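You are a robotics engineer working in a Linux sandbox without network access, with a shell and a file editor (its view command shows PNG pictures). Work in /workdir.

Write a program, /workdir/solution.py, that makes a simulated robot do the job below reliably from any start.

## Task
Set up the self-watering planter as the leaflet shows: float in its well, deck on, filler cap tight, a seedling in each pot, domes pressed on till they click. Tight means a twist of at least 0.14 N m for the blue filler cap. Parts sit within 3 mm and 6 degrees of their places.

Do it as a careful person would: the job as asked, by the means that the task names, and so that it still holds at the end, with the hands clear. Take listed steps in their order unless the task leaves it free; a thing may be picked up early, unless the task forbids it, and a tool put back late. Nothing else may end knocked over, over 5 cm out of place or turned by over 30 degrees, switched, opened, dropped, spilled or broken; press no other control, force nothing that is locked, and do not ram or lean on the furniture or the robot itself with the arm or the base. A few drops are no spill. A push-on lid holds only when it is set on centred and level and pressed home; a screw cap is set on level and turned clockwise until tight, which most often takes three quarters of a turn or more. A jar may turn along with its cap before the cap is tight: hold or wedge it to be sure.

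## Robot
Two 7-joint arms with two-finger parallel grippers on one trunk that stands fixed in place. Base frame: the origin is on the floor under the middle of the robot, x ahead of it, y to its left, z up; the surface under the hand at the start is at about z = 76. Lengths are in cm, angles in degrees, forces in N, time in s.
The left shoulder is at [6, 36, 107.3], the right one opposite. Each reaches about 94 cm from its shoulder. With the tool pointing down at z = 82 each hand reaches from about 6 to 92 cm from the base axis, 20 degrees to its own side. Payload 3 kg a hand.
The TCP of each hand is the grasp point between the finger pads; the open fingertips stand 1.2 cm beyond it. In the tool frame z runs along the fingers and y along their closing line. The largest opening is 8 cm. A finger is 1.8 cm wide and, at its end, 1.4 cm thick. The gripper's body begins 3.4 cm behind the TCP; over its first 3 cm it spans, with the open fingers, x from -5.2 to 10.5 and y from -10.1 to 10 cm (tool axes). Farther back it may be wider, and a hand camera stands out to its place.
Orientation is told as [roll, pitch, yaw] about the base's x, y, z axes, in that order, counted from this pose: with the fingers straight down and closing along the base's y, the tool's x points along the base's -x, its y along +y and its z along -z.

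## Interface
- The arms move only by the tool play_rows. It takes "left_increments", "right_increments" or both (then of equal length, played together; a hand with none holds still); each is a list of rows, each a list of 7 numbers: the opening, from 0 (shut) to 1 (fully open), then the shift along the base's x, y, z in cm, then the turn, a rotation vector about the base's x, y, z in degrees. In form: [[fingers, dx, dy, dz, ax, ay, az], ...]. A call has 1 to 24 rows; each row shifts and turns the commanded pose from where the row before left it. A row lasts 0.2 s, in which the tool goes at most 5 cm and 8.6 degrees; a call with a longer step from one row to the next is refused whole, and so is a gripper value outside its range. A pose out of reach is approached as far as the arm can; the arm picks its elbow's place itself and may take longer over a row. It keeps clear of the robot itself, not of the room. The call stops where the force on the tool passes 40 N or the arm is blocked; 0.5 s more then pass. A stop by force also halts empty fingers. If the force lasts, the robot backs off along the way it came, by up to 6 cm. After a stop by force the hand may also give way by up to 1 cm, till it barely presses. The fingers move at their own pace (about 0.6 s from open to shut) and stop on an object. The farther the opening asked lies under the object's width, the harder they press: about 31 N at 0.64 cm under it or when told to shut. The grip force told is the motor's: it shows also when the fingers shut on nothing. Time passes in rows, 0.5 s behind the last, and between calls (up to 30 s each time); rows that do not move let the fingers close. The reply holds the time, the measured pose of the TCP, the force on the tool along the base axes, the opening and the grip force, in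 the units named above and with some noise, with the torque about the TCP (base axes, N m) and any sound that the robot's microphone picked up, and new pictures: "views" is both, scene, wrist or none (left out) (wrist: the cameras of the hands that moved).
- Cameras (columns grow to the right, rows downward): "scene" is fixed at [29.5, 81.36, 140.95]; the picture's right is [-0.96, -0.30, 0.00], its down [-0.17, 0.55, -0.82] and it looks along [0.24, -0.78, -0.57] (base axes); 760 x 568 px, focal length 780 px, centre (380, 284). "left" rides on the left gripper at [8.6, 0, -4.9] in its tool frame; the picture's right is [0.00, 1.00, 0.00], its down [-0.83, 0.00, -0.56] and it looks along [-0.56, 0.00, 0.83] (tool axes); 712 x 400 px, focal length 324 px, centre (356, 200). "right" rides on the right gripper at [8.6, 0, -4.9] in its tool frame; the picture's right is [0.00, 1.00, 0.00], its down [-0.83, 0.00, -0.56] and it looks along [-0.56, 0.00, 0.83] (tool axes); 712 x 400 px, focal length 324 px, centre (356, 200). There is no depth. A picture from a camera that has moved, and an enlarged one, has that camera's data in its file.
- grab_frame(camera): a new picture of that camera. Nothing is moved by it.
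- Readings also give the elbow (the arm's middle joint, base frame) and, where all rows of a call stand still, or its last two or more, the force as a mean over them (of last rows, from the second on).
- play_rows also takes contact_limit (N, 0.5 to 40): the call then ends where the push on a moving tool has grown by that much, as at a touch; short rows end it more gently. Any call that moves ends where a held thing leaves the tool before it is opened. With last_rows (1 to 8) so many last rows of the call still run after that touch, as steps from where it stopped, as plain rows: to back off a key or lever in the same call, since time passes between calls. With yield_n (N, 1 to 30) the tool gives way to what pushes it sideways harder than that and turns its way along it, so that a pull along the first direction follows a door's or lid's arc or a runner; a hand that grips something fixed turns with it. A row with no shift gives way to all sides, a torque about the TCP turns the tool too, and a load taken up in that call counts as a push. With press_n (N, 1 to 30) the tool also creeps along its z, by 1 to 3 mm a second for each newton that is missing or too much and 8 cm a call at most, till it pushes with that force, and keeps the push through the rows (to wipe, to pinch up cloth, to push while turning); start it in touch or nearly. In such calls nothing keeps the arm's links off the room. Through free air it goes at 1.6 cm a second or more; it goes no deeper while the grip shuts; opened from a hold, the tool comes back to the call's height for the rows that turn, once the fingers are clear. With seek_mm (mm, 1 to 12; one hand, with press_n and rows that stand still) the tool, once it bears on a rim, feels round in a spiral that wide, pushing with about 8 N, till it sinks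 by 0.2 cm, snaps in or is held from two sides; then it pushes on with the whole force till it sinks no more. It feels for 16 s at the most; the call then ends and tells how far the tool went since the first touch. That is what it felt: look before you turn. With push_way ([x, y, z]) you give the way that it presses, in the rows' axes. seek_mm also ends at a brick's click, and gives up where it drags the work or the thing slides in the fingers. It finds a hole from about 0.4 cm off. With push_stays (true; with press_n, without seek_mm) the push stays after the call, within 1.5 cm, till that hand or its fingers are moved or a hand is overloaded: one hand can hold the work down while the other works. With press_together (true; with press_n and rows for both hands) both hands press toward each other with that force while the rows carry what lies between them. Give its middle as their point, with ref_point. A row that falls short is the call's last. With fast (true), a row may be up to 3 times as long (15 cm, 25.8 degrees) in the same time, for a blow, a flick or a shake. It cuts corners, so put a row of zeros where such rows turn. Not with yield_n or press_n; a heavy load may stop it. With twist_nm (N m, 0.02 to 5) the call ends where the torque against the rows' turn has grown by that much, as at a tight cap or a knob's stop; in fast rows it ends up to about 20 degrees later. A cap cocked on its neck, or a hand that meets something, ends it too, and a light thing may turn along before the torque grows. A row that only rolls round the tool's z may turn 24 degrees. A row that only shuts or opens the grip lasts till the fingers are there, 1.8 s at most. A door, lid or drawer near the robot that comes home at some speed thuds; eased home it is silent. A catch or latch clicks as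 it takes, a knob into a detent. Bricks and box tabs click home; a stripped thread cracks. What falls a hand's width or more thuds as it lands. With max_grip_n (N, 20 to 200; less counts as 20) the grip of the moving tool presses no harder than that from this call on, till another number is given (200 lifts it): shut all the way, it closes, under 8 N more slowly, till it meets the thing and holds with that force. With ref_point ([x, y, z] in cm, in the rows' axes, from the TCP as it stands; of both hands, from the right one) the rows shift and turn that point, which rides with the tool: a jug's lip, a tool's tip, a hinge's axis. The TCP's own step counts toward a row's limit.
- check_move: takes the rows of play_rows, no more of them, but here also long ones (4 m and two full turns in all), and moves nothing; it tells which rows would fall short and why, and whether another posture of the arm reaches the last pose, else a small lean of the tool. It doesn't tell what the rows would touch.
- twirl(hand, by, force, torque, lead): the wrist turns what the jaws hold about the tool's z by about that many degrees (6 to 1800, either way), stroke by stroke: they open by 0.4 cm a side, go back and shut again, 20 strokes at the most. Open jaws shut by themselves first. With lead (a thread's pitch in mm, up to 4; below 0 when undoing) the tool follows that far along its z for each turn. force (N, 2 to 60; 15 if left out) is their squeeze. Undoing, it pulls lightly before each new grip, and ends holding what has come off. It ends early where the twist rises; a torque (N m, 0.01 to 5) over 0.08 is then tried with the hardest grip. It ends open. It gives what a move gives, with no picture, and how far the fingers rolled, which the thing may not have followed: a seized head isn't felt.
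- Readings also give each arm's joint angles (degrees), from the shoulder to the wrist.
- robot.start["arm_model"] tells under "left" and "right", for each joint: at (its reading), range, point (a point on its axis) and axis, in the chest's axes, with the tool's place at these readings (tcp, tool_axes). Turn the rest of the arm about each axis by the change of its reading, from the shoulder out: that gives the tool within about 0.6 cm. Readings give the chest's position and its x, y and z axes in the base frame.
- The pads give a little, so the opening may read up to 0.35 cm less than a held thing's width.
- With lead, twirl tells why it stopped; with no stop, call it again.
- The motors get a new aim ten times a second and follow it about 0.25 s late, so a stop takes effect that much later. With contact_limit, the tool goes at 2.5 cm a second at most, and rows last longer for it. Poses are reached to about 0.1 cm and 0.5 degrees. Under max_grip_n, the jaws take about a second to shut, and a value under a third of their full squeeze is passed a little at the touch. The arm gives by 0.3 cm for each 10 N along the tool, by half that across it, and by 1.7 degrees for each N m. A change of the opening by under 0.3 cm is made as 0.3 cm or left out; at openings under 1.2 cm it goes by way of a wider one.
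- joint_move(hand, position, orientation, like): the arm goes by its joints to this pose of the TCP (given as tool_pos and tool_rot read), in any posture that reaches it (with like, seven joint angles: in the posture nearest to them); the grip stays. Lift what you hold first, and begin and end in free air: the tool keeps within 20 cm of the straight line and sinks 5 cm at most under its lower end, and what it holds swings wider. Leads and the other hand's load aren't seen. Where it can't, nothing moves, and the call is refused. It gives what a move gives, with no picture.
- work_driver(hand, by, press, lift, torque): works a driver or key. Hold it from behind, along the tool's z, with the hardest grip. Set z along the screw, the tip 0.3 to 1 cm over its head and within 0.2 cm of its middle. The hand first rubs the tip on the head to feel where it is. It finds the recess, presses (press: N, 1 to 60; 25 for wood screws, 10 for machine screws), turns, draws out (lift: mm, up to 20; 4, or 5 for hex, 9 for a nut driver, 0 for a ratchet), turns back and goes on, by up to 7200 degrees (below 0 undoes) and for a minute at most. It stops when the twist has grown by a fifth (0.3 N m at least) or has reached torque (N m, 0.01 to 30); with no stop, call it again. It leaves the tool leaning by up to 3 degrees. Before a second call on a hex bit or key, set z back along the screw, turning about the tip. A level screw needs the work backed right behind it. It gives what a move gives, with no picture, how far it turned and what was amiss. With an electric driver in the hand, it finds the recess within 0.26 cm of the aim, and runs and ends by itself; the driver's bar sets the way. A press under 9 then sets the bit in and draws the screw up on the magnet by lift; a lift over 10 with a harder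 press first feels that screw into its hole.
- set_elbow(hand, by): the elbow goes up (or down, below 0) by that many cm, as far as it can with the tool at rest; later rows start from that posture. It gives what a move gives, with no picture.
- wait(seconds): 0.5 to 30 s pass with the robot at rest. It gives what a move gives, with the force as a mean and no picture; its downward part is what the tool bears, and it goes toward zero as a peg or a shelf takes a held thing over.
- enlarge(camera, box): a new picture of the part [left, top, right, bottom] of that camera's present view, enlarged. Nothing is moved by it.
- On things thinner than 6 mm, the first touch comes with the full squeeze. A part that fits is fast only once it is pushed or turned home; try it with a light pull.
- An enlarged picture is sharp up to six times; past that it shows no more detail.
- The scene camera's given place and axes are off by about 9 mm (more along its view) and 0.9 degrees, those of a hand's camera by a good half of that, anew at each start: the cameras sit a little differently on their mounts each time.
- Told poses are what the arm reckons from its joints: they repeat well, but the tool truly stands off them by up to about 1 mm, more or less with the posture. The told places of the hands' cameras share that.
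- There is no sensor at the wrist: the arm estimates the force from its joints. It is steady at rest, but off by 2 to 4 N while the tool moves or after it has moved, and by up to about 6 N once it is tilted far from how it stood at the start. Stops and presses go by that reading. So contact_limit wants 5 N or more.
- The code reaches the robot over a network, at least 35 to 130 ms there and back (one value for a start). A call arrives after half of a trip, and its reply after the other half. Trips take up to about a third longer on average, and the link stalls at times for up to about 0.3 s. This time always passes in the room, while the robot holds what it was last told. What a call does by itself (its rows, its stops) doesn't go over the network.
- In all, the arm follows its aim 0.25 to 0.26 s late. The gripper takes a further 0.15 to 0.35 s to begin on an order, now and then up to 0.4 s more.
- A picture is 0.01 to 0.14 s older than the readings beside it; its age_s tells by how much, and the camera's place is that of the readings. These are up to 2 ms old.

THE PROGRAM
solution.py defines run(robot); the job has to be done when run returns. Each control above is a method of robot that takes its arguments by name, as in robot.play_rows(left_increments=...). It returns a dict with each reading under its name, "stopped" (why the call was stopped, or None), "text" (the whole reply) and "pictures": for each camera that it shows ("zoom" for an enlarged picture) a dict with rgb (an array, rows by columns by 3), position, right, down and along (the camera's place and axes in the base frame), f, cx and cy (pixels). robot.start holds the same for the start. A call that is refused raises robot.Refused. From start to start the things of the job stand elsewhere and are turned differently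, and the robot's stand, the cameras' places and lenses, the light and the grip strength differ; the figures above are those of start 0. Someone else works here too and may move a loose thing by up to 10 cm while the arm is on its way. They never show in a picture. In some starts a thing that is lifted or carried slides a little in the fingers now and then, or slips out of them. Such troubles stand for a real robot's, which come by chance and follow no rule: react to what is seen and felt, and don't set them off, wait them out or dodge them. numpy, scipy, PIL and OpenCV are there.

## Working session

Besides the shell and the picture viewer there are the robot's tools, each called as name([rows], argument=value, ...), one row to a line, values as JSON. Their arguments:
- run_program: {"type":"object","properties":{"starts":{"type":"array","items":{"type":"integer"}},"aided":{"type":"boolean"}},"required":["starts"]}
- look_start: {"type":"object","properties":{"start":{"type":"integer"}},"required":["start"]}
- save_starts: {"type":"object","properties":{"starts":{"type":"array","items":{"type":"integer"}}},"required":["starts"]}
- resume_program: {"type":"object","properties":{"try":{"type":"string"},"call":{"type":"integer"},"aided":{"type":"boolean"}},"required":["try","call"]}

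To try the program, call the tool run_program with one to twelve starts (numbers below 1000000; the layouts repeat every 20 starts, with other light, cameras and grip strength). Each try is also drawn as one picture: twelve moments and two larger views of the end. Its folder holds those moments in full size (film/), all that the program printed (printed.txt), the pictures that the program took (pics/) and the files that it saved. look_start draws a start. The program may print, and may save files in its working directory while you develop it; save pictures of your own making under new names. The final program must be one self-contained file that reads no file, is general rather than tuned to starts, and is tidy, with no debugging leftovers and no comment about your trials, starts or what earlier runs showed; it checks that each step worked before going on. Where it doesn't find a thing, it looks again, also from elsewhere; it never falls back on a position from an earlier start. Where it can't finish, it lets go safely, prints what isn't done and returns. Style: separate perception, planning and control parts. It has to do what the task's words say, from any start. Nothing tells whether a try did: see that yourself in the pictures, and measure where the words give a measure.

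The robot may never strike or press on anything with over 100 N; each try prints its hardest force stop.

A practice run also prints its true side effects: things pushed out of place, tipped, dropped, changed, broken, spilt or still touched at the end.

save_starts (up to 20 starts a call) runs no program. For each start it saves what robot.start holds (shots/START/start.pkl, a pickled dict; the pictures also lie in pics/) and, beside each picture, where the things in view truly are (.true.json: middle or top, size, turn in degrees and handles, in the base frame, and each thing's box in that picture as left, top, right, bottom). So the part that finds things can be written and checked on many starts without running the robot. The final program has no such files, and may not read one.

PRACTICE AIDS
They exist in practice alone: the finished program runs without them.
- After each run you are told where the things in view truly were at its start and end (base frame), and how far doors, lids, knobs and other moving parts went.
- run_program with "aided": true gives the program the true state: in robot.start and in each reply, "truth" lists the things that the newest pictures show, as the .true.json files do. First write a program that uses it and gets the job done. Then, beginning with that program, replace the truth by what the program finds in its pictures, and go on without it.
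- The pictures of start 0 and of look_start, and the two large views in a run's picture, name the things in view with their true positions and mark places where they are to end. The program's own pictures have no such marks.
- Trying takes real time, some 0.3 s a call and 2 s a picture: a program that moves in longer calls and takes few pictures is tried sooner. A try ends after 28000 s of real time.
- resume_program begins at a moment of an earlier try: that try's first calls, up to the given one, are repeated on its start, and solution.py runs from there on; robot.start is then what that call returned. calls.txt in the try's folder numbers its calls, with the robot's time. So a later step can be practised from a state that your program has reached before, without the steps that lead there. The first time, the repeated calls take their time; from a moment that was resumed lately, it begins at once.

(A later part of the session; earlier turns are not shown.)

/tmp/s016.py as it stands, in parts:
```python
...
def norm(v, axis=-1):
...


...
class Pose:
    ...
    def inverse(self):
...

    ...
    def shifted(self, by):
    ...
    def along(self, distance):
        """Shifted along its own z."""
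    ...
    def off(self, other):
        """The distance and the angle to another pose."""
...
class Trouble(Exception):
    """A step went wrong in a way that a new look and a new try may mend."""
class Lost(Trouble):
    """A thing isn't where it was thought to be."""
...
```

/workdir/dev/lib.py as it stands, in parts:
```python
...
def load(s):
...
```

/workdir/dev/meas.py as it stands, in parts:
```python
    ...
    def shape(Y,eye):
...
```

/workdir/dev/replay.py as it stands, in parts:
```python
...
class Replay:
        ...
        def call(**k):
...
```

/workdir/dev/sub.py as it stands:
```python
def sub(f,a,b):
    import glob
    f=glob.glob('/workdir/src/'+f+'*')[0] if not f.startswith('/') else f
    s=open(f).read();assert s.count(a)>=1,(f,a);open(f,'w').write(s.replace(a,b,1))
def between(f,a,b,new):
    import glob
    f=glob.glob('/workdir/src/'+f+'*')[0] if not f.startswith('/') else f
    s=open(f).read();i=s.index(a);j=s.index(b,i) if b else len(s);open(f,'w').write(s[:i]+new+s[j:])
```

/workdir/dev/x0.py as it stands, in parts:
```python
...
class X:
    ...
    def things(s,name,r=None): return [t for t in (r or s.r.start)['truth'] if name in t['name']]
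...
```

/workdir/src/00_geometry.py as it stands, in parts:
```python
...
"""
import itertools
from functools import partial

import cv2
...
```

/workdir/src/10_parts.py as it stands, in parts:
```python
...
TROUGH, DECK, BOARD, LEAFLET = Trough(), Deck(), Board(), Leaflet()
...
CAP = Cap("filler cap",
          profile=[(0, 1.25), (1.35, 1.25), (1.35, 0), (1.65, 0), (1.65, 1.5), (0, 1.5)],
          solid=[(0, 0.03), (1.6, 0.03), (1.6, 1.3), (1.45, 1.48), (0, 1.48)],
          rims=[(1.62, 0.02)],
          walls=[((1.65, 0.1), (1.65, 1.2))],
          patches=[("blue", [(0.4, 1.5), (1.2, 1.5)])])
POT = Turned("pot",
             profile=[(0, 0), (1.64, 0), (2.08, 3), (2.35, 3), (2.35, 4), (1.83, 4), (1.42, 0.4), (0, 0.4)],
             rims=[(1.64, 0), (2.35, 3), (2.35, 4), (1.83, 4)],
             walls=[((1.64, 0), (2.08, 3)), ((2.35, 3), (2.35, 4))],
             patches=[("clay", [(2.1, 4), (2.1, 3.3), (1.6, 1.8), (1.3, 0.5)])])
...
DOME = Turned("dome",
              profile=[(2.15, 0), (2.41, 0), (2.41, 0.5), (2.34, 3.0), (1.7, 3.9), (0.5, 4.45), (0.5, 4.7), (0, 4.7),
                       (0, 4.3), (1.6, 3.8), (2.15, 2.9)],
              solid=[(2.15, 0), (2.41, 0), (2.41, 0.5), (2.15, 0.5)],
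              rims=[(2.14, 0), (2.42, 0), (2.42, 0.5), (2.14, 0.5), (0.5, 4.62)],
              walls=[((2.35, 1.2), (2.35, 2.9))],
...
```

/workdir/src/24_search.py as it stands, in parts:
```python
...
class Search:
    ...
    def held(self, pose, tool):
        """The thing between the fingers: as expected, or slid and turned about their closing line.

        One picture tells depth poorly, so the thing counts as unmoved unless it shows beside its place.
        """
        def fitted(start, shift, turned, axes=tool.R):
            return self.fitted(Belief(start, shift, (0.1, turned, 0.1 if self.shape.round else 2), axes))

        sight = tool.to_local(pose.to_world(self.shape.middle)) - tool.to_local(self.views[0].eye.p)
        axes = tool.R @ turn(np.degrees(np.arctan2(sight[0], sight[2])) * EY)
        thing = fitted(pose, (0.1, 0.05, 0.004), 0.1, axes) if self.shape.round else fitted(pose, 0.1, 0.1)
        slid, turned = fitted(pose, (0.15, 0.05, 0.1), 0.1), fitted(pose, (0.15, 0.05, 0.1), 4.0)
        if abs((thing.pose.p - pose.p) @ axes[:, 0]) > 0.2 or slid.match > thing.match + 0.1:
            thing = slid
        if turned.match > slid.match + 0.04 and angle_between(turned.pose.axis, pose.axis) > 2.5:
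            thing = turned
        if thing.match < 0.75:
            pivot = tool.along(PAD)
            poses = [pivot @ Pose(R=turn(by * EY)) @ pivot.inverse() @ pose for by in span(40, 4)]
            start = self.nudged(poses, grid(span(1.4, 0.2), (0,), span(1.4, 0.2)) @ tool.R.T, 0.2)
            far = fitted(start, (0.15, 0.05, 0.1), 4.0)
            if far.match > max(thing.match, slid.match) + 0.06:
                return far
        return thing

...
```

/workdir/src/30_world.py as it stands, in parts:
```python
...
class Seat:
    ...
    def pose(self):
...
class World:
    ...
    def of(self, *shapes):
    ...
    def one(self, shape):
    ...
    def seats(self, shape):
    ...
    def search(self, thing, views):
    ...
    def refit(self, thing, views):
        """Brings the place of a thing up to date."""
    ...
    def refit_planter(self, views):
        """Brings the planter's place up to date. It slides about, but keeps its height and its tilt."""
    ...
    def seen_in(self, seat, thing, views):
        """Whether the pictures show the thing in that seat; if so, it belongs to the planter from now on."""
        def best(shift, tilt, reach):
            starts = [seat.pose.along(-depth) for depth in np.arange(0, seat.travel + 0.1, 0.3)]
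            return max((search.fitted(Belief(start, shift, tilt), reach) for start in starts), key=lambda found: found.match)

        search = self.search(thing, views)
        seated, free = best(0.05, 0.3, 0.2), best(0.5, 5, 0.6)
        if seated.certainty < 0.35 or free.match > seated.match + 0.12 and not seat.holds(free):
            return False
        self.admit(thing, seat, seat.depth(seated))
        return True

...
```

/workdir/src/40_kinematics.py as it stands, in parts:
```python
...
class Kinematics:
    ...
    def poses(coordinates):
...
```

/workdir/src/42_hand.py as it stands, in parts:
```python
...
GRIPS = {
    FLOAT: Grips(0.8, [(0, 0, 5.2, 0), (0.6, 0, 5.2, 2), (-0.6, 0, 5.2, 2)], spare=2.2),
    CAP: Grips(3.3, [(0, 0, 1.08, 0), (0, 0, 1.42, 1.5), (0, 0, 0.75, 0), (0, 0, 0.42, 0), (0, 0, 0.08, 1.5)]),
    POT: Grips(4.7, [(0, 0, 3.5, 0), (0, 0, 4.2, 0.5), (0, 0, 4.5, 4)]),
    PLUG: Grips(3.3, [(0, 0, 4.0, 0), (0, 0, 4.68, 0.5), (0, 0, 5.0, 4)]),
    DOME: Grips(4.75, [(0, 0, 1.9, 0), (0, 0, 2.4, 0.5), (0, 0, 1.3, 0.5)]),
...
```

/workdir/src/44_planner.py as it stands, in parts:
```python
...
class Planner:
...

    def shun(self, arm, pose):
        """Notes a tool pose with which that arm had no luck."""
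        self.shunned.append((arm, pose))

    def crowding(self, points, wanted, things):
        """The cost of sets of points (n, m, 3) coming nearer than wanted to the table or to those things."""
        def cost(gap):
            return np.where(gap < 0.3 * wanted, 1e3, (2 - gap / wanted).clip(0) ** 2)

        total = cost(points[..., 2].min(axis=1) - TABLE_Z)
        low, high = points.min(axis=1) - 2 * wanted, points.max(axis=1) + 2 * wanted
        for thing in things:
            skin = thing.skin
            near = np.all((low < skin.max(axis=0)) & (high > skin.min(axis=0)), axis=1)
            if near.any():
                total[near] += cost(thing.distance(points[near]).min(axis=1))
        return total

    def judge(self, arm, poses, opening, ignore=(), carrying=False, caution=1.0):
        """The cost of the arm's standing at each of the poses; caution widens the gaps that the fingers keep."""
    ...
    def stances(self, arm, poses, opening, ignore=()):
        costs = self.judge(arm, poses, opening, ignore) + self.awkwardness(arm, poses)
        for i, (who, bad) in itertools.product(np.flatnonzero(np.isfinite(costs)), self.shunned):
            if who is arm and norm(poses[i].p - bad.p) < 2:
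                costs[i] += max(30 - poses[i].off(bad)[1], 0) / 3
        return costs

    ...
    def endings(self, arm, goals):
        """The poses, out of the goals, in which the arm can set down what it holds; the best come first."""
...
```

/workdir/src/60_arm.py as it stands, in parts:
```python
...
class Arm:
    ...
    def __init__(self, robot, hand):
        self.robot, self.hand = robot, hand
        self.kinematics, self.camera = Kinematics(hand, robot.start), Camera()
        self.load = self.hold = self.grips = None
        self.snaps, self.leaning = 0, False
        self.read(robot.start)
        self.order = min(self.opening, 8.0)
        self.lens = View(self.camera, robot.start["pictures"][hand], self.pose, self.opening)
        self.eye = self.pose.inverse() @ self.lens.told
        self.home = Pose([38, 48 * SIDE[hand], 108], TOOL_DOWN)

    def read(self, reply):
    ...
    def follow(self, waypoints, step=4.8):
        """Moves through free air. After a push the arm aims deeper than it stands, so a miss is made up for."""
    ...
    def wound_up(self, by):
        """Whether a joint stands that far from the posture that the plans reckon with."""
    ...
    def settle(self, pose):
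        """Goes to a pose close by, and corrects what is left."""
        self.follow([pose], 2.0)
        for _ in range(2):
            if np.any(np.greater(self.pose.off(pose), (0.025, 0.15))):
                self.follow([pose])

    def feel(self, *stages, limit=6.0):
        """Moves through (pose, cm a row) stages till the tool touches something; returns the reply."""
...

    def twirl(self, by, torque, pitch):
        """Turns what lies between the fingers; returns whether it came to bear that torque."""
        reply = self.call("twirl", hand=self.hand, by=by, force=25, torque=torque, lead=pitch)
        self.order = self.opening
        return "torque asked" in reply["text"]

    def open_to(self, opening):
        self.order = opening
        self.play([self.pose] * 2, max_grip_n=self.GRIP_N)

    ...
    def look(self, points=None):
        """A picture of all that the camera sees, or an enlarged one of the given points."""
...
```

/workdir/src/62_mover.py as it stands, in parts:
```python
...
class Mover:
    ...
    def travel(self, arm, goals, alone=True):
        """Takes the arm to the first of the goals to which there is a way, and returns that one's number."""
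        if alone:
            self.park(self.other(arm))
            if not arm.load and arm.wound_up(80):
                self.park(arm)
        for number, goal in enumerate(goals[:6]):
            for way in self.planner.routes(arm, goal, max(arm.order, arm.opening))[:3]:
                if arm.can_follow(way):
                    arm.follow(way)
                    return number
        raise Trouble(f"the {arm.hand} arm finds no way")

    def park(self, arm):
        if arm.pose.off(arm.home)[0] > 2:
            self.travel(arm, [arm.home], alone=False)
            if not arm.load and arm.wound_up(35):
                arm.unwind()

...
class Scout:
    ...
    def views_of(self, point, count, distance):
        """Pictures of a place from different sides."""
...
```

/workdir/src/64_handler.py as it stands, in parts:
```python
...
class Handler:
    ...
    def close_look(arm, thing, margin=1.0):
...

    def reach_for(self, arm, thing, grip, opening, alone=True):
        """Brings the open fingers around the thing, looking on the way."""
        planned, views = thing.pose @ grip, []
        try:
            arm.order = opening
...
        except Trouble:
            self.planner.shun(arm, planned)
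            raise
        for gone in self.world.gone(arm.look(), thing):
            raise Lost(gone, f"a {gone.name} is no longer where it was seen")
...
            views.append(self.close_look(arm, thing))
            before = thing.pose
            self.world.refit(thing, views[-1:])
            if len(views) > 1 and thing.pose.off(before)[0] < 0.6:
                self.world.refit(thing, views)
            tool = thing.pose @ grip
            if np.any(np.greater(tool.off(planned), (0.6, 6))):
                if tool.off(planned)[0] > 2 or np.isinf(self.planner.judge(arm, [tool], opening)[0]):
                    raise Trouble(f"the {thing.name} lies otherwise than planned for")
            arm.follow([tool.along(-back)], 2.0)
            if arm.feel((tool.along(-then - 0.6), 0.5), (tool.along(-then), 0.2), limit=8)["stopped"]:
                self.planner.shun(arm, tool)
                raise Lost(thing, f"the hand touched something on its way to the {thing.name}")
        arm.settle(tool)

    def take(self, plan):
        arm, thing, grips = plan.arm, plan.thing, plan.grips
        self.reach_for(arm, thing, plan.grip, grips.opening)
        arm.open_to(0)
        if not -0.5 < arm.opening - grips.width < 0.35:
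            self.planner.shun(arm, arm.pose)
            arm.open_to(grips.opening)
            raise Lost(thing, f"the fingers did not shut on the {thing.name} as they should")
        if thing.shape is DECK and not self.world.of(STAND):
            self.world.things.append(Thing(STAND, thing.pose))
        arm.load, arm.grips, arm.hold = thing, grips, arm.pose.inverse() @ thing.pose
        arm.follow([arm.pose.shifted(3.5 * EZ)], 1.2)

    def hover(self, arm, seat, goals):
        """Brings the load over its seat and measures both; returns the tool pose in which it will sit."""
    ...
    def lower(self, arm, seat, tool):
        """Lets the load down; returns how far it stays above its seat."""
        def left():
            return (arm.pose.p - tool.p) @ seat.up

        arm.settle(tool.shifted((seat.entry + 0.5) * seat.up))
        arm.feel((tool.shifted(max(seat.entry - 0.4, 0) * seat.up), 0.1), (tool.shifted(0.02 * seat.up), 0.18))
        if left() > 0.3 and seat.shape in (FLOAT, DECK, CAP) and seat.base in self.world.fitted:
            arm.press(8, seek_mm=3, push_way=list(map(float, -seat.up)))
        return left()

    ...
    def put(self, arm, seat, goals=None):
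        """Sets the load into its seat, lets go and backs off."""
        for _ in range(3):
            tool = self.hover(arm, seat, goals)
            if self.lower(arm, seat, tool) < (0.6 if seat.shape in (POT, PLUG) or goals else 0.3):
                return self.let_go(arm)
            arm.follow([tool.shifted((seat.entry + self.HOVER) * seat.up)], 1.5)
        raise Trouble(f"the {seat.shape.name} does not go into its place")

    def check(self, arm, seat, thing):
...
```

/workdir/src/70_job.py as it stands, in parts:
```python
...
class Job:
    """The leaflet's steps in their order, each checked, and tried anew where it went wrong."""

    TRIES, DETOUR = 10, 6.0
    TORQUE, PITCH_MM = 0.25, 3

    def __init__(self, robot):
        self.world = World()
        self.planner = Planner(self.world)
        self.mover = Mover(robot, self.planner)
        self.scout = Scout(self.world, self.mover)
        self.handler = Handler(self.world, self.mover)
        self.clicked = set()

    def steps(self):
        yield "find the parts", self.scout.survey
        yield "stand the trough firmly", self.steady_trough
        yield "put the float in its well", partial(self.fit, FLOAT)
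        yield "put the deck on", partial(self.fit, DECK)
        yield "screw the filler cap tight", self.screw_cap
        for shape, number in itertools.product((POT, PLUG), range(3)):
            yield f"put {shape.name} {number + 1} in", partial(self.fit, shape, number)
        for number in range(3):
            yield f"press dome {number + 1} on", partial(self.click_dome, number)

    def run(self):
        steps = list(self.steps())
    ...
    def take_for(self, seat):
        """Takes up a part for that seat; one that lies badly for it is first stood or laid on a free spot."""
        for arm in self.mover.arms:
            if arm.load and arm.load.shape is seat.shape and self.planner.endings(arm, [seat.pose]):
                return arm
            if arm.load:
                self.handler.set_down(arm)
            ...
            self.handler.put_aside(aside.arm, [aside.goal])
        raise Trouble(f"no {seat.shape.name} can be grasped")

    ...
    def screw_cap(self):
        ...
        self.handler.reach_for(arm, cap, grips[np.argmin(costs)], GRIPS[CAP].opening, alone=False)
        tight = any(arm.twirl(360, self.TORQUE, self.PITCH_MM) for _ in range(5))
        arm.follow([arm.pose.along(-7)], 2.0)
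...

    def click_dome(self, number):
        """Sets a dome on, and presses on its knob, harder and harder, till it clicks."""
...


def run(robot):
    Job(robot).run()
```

```bash
cd /workdir && cat > /tmp/e4.py <<'E'
exec(open('/workdir/dev/sub.py').read())
sub('24','if far.match > max(thing.match, slid.match) + 0.06:','if far.match > max(thing.match + 0.08, slid.match + 0.08, 0.55):')
sub('30','''        if seated.certainty < 0.35 or free.match''','''        least = 0.5 if thing.shape in (DECK, CAP, POT) else 0.35
        if seated.certainty < least or free.match''')
sub('60','''        self.snaps, self.leaning = 0, False
''','''        self.snaps, self.attempts, self.leaning = 0, 0, False
''')
between('60','''    def twirl(self''','''    def open_to''','''    def twirl(self, by, torque, pitch):
        """Turns what lies between the fingers; returns how far they rolled, and whether it came to bear that torque."""
        text = self.call("twirl", hand=self.hand, by=by, force=25, torque=torque, lead=pitch)["text"]
        self.order = self.opening
        rolled = re.search(r"fingers rolled: -?([\\d.]+)", text)
        return float(rolled[1]) if rolled else 0.0, "torque asked" in text

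''')
sub('00','import itertools\n','import itertools\nimport re\n')
sub('62','arm.wound_up(80)','arm.wound_up(50)')
sub('62','arm.wound_up(35)','arm.wound_up(25)')
between('64','''    def reach_for(''','''    def take(self''','''    def reach_for(self, arm, thing, grip, opening, alone=True):
        """Brings the open fingers around the thing, looking on the way."""
        planned, views = thing.pose @ grip, []
        arm.order = opening
        with self.planner.shunning(arm, planned):
            self.mover.travel(arm, [planned.along(-APPROACH)], alone)
        for gone in self.world.gone(arm.look(), thing):
            raise Lost(gone, f"a {gone.name} is no longer where it was seen")
        for back, then in ((APPROACH, 3.5), (3.5, 0.0)):
            views.append(self.close_look(arm, thing))
            before = thing.pose
            self.world.refit(thing, views[-1:])
            if len(views) > 1 and thing.pose.off(before)[0] < 0.6:
                self.world.refit(thing, views)
            tool = thing.pose @ grip
            if np.any(np.greater(tool.off(planned), (0.6, 6))):
                if tool.off(planned)[0] > 2 or np.isinf(self.planner.judge(arm, [tool], opening)[0]):
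                    raise Trouble(f"the {thing.name} lies otherwise than planned for")
            with self.planner.shunning(arm, tool):
                arm.follow([tool.along(-back)], 2.0)
                if arm.feel((tool.along(-then - 0.6), 0.5), (tool.along(-then), 0.2), limit=8)["stopped"]:
                    raise Lost(thing, f"the hand touched something on its way to the {thing.name}")
        arm.settle(tool)

''')
between('44','''    def shun(self''','''    def crowding''','''    @contextmanager
    def shunning(self, arm, pose):
        """If trouble comes up meanwhile, later plans keep that arm away from that tool pose."""
        try:
            yield
        except Trouble:
            self.shunned.append((arm, pose))
            raise

''')
sub('00','from functools import partial\n','from contextlib import contextmanager\nfrom functools import partial\n')
sub('44','max(30 - poses[i].off(bad)[1], 0) / 3','max(40 - poses[i].off(bad)[1], 0) / 2')
sub('64','''        arm.open_to(0)
        if not -0.5 < arm.opening - grips.width < 0.35:
            self.planner.shun(arm, arm.pose)
            arm.open_to(grips.opening)
            raise Lost(thing, f"the fingers did not shut on the {thing.name} as they should")
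''','''        with self.planner.shunning(arm, arm.pose):
            arm.open_to(0)
            if not -0.5 < arm.opening - grips.width < 0.35:
                arm.open_to(grips.opening)
                raise Lost(thing, f"the fingers did not shut on the {thing.name} as they should")
''')
sub('64','''        arm.load, arm.grips, arm.hold = thing, grips, arm.pose.inverse() @ thing.pose
''','''        arm.load, arm.grips, arm.hold, arm.attempts = thing, grips, arm.pose.inverse() @ thing.pose, 0
''')
between('64','''        arm.settle(tool.shifted((seat.entry + 0.5) * seat.up))''','''        if left() > 0.3 and''','''        for aside in (0, 0.15, -0.15, 0) if seat.shape is DECK and seat.base in self.world.fitted else (0,):
            aim = tool.shifted(aside * tool.R[:, 0])
            if aside or left() < seat.entry:
                arm.follow([arm.pose.shifted(0.5 * seat.up)])
            arm.settle(aim.shifted((seat.entry + 0.5) * seat.up))
            arm.feel((aim.shifted(max(seat.entry - 0.4, 0) * seat.up), 0.1), (aim.shifted(0.02 * seat.up), 0.18))
            if left() < 0.3:
                break
''')
sub('64','''            if aside or left() < seat.entry:
                arm.follow([arm.pose.shifted(0.5 * seat.up)])
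''','''            if left() < seat.entry + 1:
                arm.follow([arm.pose.shifted(0.5 * seat.up)])
''')
sub('64','''        for _ in range(3):
            tool = self.hover(arm, seat, goals)
''','''        for _ in range(2):
            arm.attempts += 1
            tool = self.hover(arm, seat, goals)
''')
sub('70','''            if arm.load and arm.load.shape is seat.shape and self.planner.endings(arm, [seat.pose]):''','''            if arm.load and arm.load.shape is seat.shape and arm.attempts < 2 and self.planner.endings(arm, [seat.pose]):''')
sub('70','''        raise Trouble(f"no {seat.shape.name} can be grasped")''','''        raise Lost(things[0], f"no {seat.shape.name} can be grasped")''')
between('70','''        tight = any(arm.twirl''','''    def click_dome''','''        for _ in range(5):
            rolled, tight = arm.twirl(360, self.TORQUE, self.PITCH_MM)
            self.cap_turned += rolled
            if tight or rolled < 350:
                break
        jammed = tight and self.cap_turned < self.LEAST_TURN
        if jammed:
            self.cap_turned = 0
            arm.twirl(-self.LEAST_TURN, 2 * self.TORQUE, -self.PITCH_MM)
        arm.open_to(GRIPS[CAP].opening)
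        arm.follow([arm.pose.along(-7)], 2.0)
        helper.follow([helper.pose.along(-7)], 2.0)
        self.handler.check(arm, seat, cap)
        if jammed or not tight:
            raise Trouble("the cap did not go down tight")

''')
sub('70','TORQUE, PITCH_MM = 0.25, 3','TORQUE, PITCH_MM, LEAST_TURN = 0.25, 3, 150')
sub('70','self.clicked = set()','self.clicked, self.cap_turned = set(), 0.0')
sub('70','''            yield f"press dome {number + 1} on", partial(self.click_dome, number)
''','''            yield f"press dome {number + 1} on", partial(self.click_dome, number)
        yield "look it all over", self.look_over
''')
sub('70','''

def run(robot):''','''
    def look_over(self):
        """Sees that the cap and the domes are still on; a dome that is not is put on anew."""
        world = self.world
        for number in range(3):
            self.click_dome(number)
        views = self.scout.views_of(world.one(DECK).middle, 2, 24)
        world.refit_planter(views)
        for number, seat in [*enumerate(world.seats(DOME)), (None, world.seats(CAP)[0])]:
            thing = min(world.of(seat.shape), key=lambda thing: norm(thing.pose.p - seat.pose.p))
            if not world.seen_in(seat, thing, views):
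                raise Lost(thing, f"a {thing.name} does not sit as it should")


def run(robot):''')
E
python /tmp/e4.py; sed -n '/def look_over/,/^def run/p' src/70_job.py; sed -n '/def click_dome/,/def look_over/p' src/70_job.py
```

```text
    def look_over(self):
        """Sees that the cap and the domes are still on; a dome that is not is put on anew."""
        world = self.world
        for number in range(3):
            self.click_dome(number)
        views = self.scout.views_of(world.one(DECK).middle, 2, 24)
        world.refit_planter(views)
        for number, seat in [*enumerate(world.seats(DOME)), (None, world.seats(CAP)[0])]:
            thing = min(world.of(seat.shape), key=lambda thing: norm(thing.pose.p - seat.pose.p))
            if not world.seen_in(seat, thing, views):
                raise Lost(thing, f"a {thing.name} does not sit as it should")


def run(robot):
    def click_dome(self, number):
        """Sets a dome on, and presses on its knob, harder and harder, till it clicks."""
        dome, seat = self.fit(DOME, number), self.world.seats(DOME)[number]
        arm = self.mover.nearest(dome.middle)
        if number not in self.clicked:
            snaps = arm.snaps
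            self.handler.touch(arm, dome.pose.along(DOME.height), [dome], range(0, 360, 15), (0,))
            for force in (10, 15, 20, 25, 30):
                if arm.snaps == snaps:
                    arm.press(force)
            if arm.snaps == snaps:
                raise Lost(dome, "no click was heard")
            self.clicked.add(number)
            arm.follow([arm.pose.along(-4)], 2.0)

    def look_over(self):
```

```bash
cd /workdir && ls && wc -l src/*.py && cat build.sh && cat src/70_job.py
```

```text
build.sh
dev
mont.py
par.sh
pics
runs
sheet.py
shots
solution.py
src
start0
summ.py
summ.txt
v
   140 src/00_geometry.py
   318 src/10_parts.py
   220 src/20_views.py
    83 src/22_fit.py
   209 src/24_search.py
    53 src/26_clutter.py
   196 src/30_world.py
    84 src/40_kinematics.py
    57 src/42_hand.py
   206 src/44_planner.py
   138 src/60_arm.py
   142 src/62_mover.py
   144 src/64_handler.py
   171 src/70_job.py
  2161 total
#!/bin/bash
cd /workdir && cat src/[0-9]*.py "$@" > solution.py
# ======================================================================================================
# The job
# ======================================================================================================

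class Job:
    """The leaflet's steps in their order, each checked, and tried anew where it went wrong."""

    TRIES, DETOUR = 10, 6.0
    TORQUE, PITCH_MM, LEAST_TURN = 0.25, 3, 150

    def __init__(self, robot):
        self.world = World()
        self.planner = Planner(self.world)
        self.mover = Mover(robot, self.planner)
        self.scout = Scout(self.world, self.mover)
        self.handler = Handler(self.world, self.mover)
        self.clicked, self.cap_turned = set(), 0.0

    def steps(self):
        yield "find the parts", self.scout.survey
        yield "stand the trough firmly", self.steady_trough
        yield "put the float in its well", partial(self.fit, FLOAT)
        yield "put the deck on", partial(self.fit, DECK)
        yield "screw the filler cap tight", self.screw_cap
        for shape, number in itertools.product((POT, PLUG), range(3)):
            yield f"put {shape.name} {number + 1} in", partial(self.fit, shape, number)
        for number in range(3):
            yield f"press dome {number + 1} on", partial(self.click_dome, number)
        yield "look it all over", self.look_over

    def run(self):
        steps = list(self.steps())
        while steps and self.attempt(*steps[0]):
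            steps.pop(0)
        for arm in self.mover.arms:
            self.attempt(f"clear the {arm.hand} hand", partial(self.clear, arm), looking=False)
        print("Not done: " + "; ".join(name for name, _ in steps) + "." if steps else "The planter is set up.")

    def attempt(self, name, action, looking=True):
        """Tries a step till it works; before a new try the hands back off, and what was lost is looked for."""
        for tries in range(self.TRIES):
            try:
                if tries:
                    self.mover.back_off()
                if looking and self.world.things:
                    self.scout.find_missing()
                action()
                return True
            except Trouble as trouble:
                print(f"To {name}: {trouble}.")
                if isinstance(trouble, Lost):
                    self.scout.forget(trouble.thing)
        return False

    def clear(self, arm):
        if arm.load:
            self.handler.set_down(arm)
        self.mover.park(arm)

    def best_transfer(self, things, goals_of):
        plans = [plan for thing in things for goals in [goals_of(thing)]
                 for arm in self.mover.arms for plan in self.planner.transfers(arm, thing, goals)]
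        return min(plans, key=lambda plan: plan.cost, default=None)

    def take_for(self, seat):
        """Takes up a part for that seat; one that lies badly for it is first stood or laid on a free spot."""
        for arm in self.mover.arms:
            if arm.load and arm.load.shape is seat.shape and arm.attempts < 2 and self.planner.endings(arm, [seat.pose]):
                return arm
            if arm.load:
                self.handler.set_down(arm)
        for _ in range(4):
            things = self.world.loose(seat.shape)
            things = [thing for thing in things if self.world.is_on_planter(thing)] or things
            direct, aside = self.best_transfer(things, lambda thing: [seat.pose]), None
            if seat.shape.round and (not direct or direct.thing.pose.tilt > 45):
                aside = self.best_transfer(things, self.planner.rests)
            if direct and not (aside and aside.cost + self.DETOUR < direct.cost):
                self.handler.take(direct)
                return direct.arm
            if seat.shape.round:
                aside = aside or self.best_transfer(things, partial(self.planner.rests, lying=True))
            if not aside:
                break
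            self.handler.take(aside)
            self.handler.put_aside(aside.arm, [aside.goal])
        raise Lost(things[0], f"no {seat.shape.name} can be grasped")

    def fit(self, shape, number=0):
        """Brings a part into its seat, unless one sits there already, and returns it."""
        world, seat = self.world, self.world.seats(shape)[number]
        for thing in world.of(shape):
            if seat.holds(thing) and not self.mover.holds(thing):
                world.admit(thing, seat, seat.depth(thing))
                return thing
        arm = self.take_for(seat)
        thing = arm.load
        self.handler.put(arm, seat)
        self.handler.check(arm, seat, thing)
        return thing

    def steady_trough(self):
        """Sets the trough wholly onto the board where it would rock under a push."""
        trough = self.world.one(TROUGH)
        if self.mover.holds(trough) or not self.world.stands_firm(trough):
            goals = self.planner.firm_places(trough)[:60:10]
            plans = (self.best_transfer([trough], lambda _: [goal]) for goal in goals)
            plan = None if self.mover.holds(trough) else next(filter(None, plans), None)
            if plan:
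                self.handler.take(plan)
            if self.mover.holds(trough):
                self.handler.put_aside(self.mover.holds(trough), [plan.goal] if plan else goals)
        self.world.level = trough.pose.p[2]

    def screw_cap(self):
        """Sets the cap on and turns it till it is tight, while the other hand holds the planter down."""
        cap, seat = self.fit(CAP), self.world.seats(CAP)[0]
        arm = self.mover.arm_for(cap.middle - seat.base.middle)
        helper = self.mover.other(arm)
        spot = seat.base.pose @ Pose([0.7 - DECK.HALF[0], 0, DECK.THICKNESS])
        self.handler.touch(helper, spot, [seat.base, self.world.one(TROUGH)], span(30, 15), (0, 10, 20))
        helper.press(10, push_way=[0, 0, -1], push_stays=True)
        grips = [Pose([0, 0, 1.35], tool_rotation(yaw)) for yaw in range(0, 360, 15)]
        costs = self.planner.stances(arm, [cap.pose @ grip for grip in grips], GRIPS[CAP].opening)
        self.handler.reach_for(arm, cap, grips[np.argmin(costs)], GRIPS[CAP].opening, alone=False)
        for _ in range(5):
            rolled, tight = arm.twirl(360, self.TORQUE, self.PITCH_MM)
            self.cap_turned += rolled
            if tight or rolled < 350:
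                break
        jammed = tight and self.cap_turned < self.LEAST_TURN
        if jammed:
            self.cap_turned = 0
            arm.twirl(-self.LEAST_TURN, 2 * self.TORQUE, -self.PITCH_MM)
        arm.open_to(GRIPS[CAP].opening)
        arm.follow([arm.pose.along(-7)], 2.0)
        helper.follow([helper.pose.along(-7)], 2.0)
        self.handler.check(arm, seat, cap)
        if jammed or not tight:
            raise Trouble("the cap did not go down tight")

    def click_dome(self, number):
        """Sets a dome on, and presses on its knob, harder and harder, till it clicks."""
        dome, seat = self.fit(DOME, number), self.world.seats(DOME)[number]
        arm = self.mover.nearest(dome.middle)
        if number not in self.clicked:
            snaps = arm.snaps
            self.handler.touch(arm, dome.pose.along(DOME.height), [dome], range(0, 360, 15), (0,))
            for force in (10, 15, 20, 25, 30):
                if arm.snaps == snaps:
                    arm.press(force)
            if arm.snaps == snaps:
                raise Lost(dome, "no click was heard")
            self.clicked.add(number)
            arm.follow([arm.pose.along(-4)], 2.0)

    def look_over(self):
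        """Sees that the cap and the domes are still on; a dome that is not is put on anew."""
        world = self.world
        for number in range(3):
            self.click_dome(number)
        views = self.scout.views_of(world.one(DECK).middle, 2, 24)
        world.refit_planter(views)
        for number, seat in [*enumerate(world.seats(DOME)), (None, world.seats(CAP)[0])]:
            thing = min(world.of(seat.shape), key=lambda thing: norm(thing.pose.p - seat.pose.p))
            if not world.seen_in(seat, thing, views):
                raise Lost(thing, f"a {thing.name} does not sit as it should")


def run(robot):
    Job(robot).run()
```

```bash
cd /workdir && cat src/64_handler.py src/62_mover.py
```

```text
# ======================================================================================================
# Control: taking a part up and setting it down
# ======================================================================================================

class Handler:
    """Grasps and places under the eye of the hand's camera, and by feel over the last centimetres."""

    HOVER = 5.0

    def __init__(self, world, mover):
        self.world, self.mover, self.planner = world, mover, mover.planner

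    @staticmethod
    def close_look(arm, thing, margin=1.0):
        return arm.look(thing.pose.to_world(grid(*zip(thing.shape.low - margin, thing.shape.high + margin))))

    def reach_for(self, arm, thing, grip, opening, alone=True):
        """Brings the open fingers around the thing, looking on the way."""
        planned, views = thing.pose @ grip, []
        arm.order = opening
        with self.planner.shunning(arm, planned):
            self.mover.travel(arm, [planned.along(-APPROACH)], alone)
        for gone in self.world.gone(arm.look(), thing):
            raise Lost(gone, f"a {gone.name} is no longer where it was seen")
        for back, then in ((APPROACH, 3.5), (3.5, 0.0)):
            views.append(self.close_look(arm, thing))
            before = thing.pose
            self.world.refit(thing, views[-1:])
            if len(views) > 1 and thing.pose.off(before)[0] < 0.6:
                self.world.refit(thing, views)
            tool = thing.pose @ grip
            if np.any(np.greater(tool.off(planned), (0.6, 6))):
                if tool.off(planned)[0] > 2 or np.isinf(self.planner.judge(arm, [tool], opening)[0]):
                    raise Trouble(f"the {thing.name} lies otherwise than planned for")
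            with self.planner.shunning(arm, tool):
                arm.follow([tool.along(-back)], 2.0)
                if arm.feel((tool.along(-then - 0.6), 0.5), (tool.along(-then), 0.2), limit=8)["stopped"]:
                    raise Lost(thing, f"the hand touched something on its way to the {thing.name}")
        arm.settle(tool)

    def take(self, plan):
        arm, thing, grips = plan.arm, plan.thing, plan.grips
        self.reach_for(arm, thing, plan.grip, grips.opening)
        with self.planner.shunning(arm, arm.pose):
            arm.open_to(0)
            if not -0.5 < arm.opening - grips.width < 0.35:
                arm.open_to(grips.opening)
                raise Lost(thing, f"the fingers did not shut on the {thing.name} as they should")
        if thing.shape is DECK and not self.world.of(STAND):
            self.world.things.append(Thing(STAND, thing.pose))
        arm.load, arm.grips, arm.hold, arm.attempts = thing, grips, arm.pose.inverse() @ thing.pose, 0
        arm.follow([arm.pose.shifted(3.5 * EZ)], 1.2)

    def hover(self, arm, seat, goals):
        """Brings the load over its seat and measures both; returns the tool pose in which it will sit."""
        load, world = arm.load, self.world
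        for _ in range(4):
            lift = (seat.entry + self.HOVER) * seat.up
            ends = self.planner.endings(arm, goals or [seat.pose])
            if not ends:
                raise Trouble(f"the {load.name} can't be set down the way it is held")
            end = ends[self.mover.travel(arm, [(end @ arm.hold.inverse()).shifted(lift) for end in ends])]
            offset = seat.base.pose.inverse() @ end
            close = arm.look(np.vstack([load.skin, end.to_world(load.shape.skin * [1.3, 1.3, 1])]))
            held = Search(load.shape, [close], None).held(load.pose, arm.pose)
            if held.match > 0.35:
                load.move_to(held.pose)
                arm.hold = arm.pose.inverse() @ load.pose
            if seat.base in world.fitted:
                world.refit_planter([arm.look()])
                world.refit_base(seat.base, close)
            tool = seat.base.pose @ offset @ arm.hold.inverse()
            if np.all(np.less(tool.shifted(lift).off(arm.pose), (0.5, 3))):
                return tool
        raise Trouble(f"the {load.name} does not come to rest over its place")

    def lower(self, arm, seat, tool):
        """Lets the load down; returns how far it stays above its seat."""
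        def left():
            return (arm.pose.p - tool.p) @ seat.up

        for aside in (0, 0.15, -0.15, 0) if seat.shape is DECK and seat.base in self.world.fitted else (0,):
            aim = tool.shifted(aside * tool.R[:, 0])
            if left() < seat.entry + 1:
                arm.follow([arm.pose.shifted(0.5 * seat.up)])
            arm.settle(aim.shifted((seat.entry + 0.5) * seat.up))
            arm.feel((aim.shifted(max(seat.entry - 0.4, 0) * seat.up), 0.1), (aim.shifted(0.02 * seat.up), 0.18))
            if left() < 0.3:
                break
        if left() > 0.3 and seat.shape in (FLOAT, DECK, CAP) and seat.base in self.world.fitted:
            arm.press(8, seek_mm=3, push_way=list(map(float, -seat.up)))
        return left()

    def let_go(self, arm):
        arm.load = None
        arm.open_to(arm.grips.release)
        arm.follow([arm.pose.along(-2), arm.pose.along(-7)], 2.0)

    def put(self, arm, seat, goals=None):
        """Sets the load into its seat, lets go and backs off."""
        for _ in range(2):
            arm.attempts += 1
            tool = self.hover(arm, seat, goals)
            if self.lower(arm, seat, tool) < (0.6 if seat.shape in (POT, PLUG) or goals else 0.3):
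                return self.let_go(arm)
            arm.follow([tool.shifted((seat.entry + self.HOVER) * seat.up)], 1.5)
        raise Trouble(f"the {seat.shape.name} does not go into its place")

    def check(self, arm, seat, thing):
        views = [arm.look()]
        self.world.refit_planter(views)
        if not self.world.seen_in(seat, thing, views):
            raise Lost(thing, f"the {thing.name} does not sit as it should")

    def touch(self, arm, spot, ignore, yaws, leans):
        """Brings the shut fingertips down on that spot till they touch it."""
        tools = [spot @ Pose(R=tool_rotation(yaw, lean)).along(-1.2) for yaw in yaws for lean in leans]
        costs = self.planner.stances(arm, tools, 0, ignore) + [tool.off(arm.pose)[1] / 60 for tool in tools]
        tools = [tools[i] for i in np.argsort(costs)]
        arm.order = 0
        tool = tools[self.mover.travel(arm, [tool.shifted(3 * spot.axis) for tool in tools])]
        arm.settle(tool.shifted(0.8 * spot.axis))
        if not arm.feel((tool.shifted(-0.7 * spot.axis), 0.12))["stopped"]:
            raise Lost(ignore[0], f"the {ignore[0].name} was not felt where it was seen")

    def set_down(self, arm):
        """Gets rid of the load on a free spot, or else right under the hand."""
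        thing = arm.load
        rests = self.planner.rests(thing) + self.planner.rests(thing, lying=True) if thing.shape.round else []
        if self.planner.endings(arm, rests):
            return self.put_aside(arm, rests)
        arm.feel((arm.pose.shifted((TABLE_Z - thing.skin[:, 2].min()) * EZ), 0.2))
        self.let_go(arm)
        raise Lost(thing, f"the {thing.name} had to be set down where it was")

    def put_aside(self, arm, goals):
        """Sets the load down in one of those poses on the table or the board, and sees how it stays."""
        thing = arm.load
        self.put(arm, Seat(thing.shape, Thing(BOARD, Pose()), Pose(), entry=0.2), goals)
        if thing.shape.round and thing.pose.tilt < 45:
            thing.move_to(Pose(self.world.ground().rest(thing.shape, np.eye(3), thing.pose.p[None, :2])[0]))
        self.world.refit(thing, [self.close_look(arm, thing, 2.0)])


# ======================================================================================================
# Control: getting about, and looking
# ======================================================================================================

class Mover:
    """Moves one arm at a time along planned ways; the other waits at its home, off to the side."""

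    def __init__(self, robot, planner):
        self.planner = planner
        self.arms = [Arm(robot, hand) for hand in HANDS]

    def travel(self, arm, goals, alone=True):
        """Takes the arm to the first of the goals to which there is a way, and returns that one's number."""
        if alone:
            self.park(self.other(arm))
            if not arm.load and arm.wound_up(50):
                self.park(arm)
        for number, goal in enumerate(goals[:6]):
            for way in self.planner.routes(arm, goal, max(arm.order, arm.opening))[:3]:
                if arm.can_follow(way):
                    arm.follow(way)
                    return number
        raise Trouble(f"the {arm.hand} arm finds no way")

    def park(self, arm):
        if arm.pose.off(arm.home)[0] > 2:
            self.travel(arm, [arm.home], alone=False)
            if not arm.load and arm.wound_up(25):
                arm.unwind()

    def back_off(self):
        """Gets the hands out from between things: straight up with a load, else back the way they point."""
        for arm in self.arms:
            for distance in (0, 3, 6, 9):
                pose = arm.pose.shifted(distance * EZ) if arm.load else arm.pose.along(-distance)
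                if np.isfinite(self.planner.judge(arm, [pose], arm.opening, carrying=True, caution=6)[0]):
                    break
            if distance and arm.can_follow([pose]):
                arm.follow([pose], 1.5)

    def other(self, arm):
        return self.arms[arm is self.arms[0]]

    def holds(self, thing):
        """The arm that holds the thing, if any does."""
        return next((arm for arm in self.arms if arm.load is thing), None)

    def nearest(self, point):
        return min(self.arms, key=lambda arm: norm(arm.pose.p - point))

    def arm_for(self, point):
        """The arm that holds something, or else the one on that side."""
        return max(self.arms, key=lambda arm: (arm.load is not None, SIDE[arm.hand] * point[1]))


class Scout:
    """Takes the pictures from which things are found."""

    # Each view: the point looked at, from the board's middle and to the hand's own side; yaw, lean and distance.
    SURVEY = [(2, 10, 0, 15, 42), (3, 12, 45, -10, 36), (3, 10, 0, -22, 36), (3, 8, -45, -5, 36),
              (10, 27, -55, -5, 38), (8, 30, 0, -15, 34), (-8, 20, 0, -20, 34),
              (10, 17, -145, -22, 34)]

    def __init__(self, world, mover):
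        self.world, self.mover = world, mover
        self.leads, self.doubted = [], None

    def high_view(self, arm, pose):
        """Goes, high over the table, to that pose or the nearest that the arm reaches, and takes a picture."""
        for _ in range(30):
            if arm.kinematics.reaches(pose):
                break
            out = (pose.p - arm.kinematics.points[0]) * [1, 1, 0]
            pose = pose.shifted(1.5 * unit(out) * np.sign(55 - norm(out)))
        if arm.can_follow([pose]):
            arm.follow([pose])
        return arm.look()

    def survey(self):
        """Finds everything, with both cameras from many sides."""
        world, arms, views, close_views = self.world, self.mover.arms, [], []
        for arm in arms:
            arm.follow([arm.home])
        for arm in arms:
            views.append(self.high_view(arm, Pose([45, 14 * SIDE[arm.hand], 112], TOOL_DOWN)))
            arm.camera.balance(views[-1])
            arm.follow([arm.home])
        board = Search(BOARD, views, Ground()).long_thing(np.array([65, 0]), 30)
        for arm in arms:
            side = SIDE[arm.hand]
            for x, y, yaw, lean, distance in self.SURVEY:
                views.append(self.high_view(arm, arm.aimed(board.middle + [x, side * y, 0], side * yaw, lean, distance)))
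                if y < 15:
                    close_views.append(arm.look(board.middle + [1, 0, 2] + circle(10, 0)[0]))
            arm.follow([arm.home])
        world.find_large(board, views, close_views)
        for shape in (POT, PLUG, CAP, FLOAT, DOME):
            doubtful = world.find_parts(shape, views, world.one(BOARD).middle, np.array([25, 50]))
            self.leads += doubtful * (shape in world.missing())
        for view in views:
            world.clutter.add(view, world.things)
        world.clutter.conclude(world.things)

    def views_of(self, point, count, distance):
        """Pictures of a place from different sides."""
        arm, views = self.mover.arm_for(point), []
        for _ in range(count):
            self.mover.travel(arm, self.mover.planner.viewpoints(arm, point, distance, views))
            views.append(arm.look())
        return views

    def forget(self, thing):
        """Notes that a thing has to be looked for anew, first near where it was."""
        if thing.shape.round:
            self.world.things.remove(thing)
            self.world.fitted = [other for other in self.world.fitted if other is not thing]
            self.leads.insert(0, thing.middle * [1, 1, 0] + (TABLE_Z + 3) * EZ)
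        else:
            self.doubted = thing

    def find_missing(self):
        """Looks for what was lost: where it was last, and then all over the place of work."""
        world = self.world
        if self.doubted:
            world.find_again(self.doubted, self.views_of(self.doubted.middle, 4, 38))
            self.doubted = None
        places = self.leads + list(world.one(BOARD).middle + grid((-14, 6), (-36, -12, 12, 36), (2,)))
        self.leads = []
        for place in sorted(places, key=lambda place: norm(place - places[0])):
            if not world.missing():
                return
            views = self.views_of(place, 3, 32)
            if world.one(TROUGH).distance(place) < 6:
                world.refit_planter(views)
            for shape in world.missing():
                world.find_seated(shape, views)
            for shape in world.missing():
                world.find_parts(shape, views, place, 16)
        if world.missing():
            raise Trouble(f"a {world.missing()[0].name} is not to be found")
```

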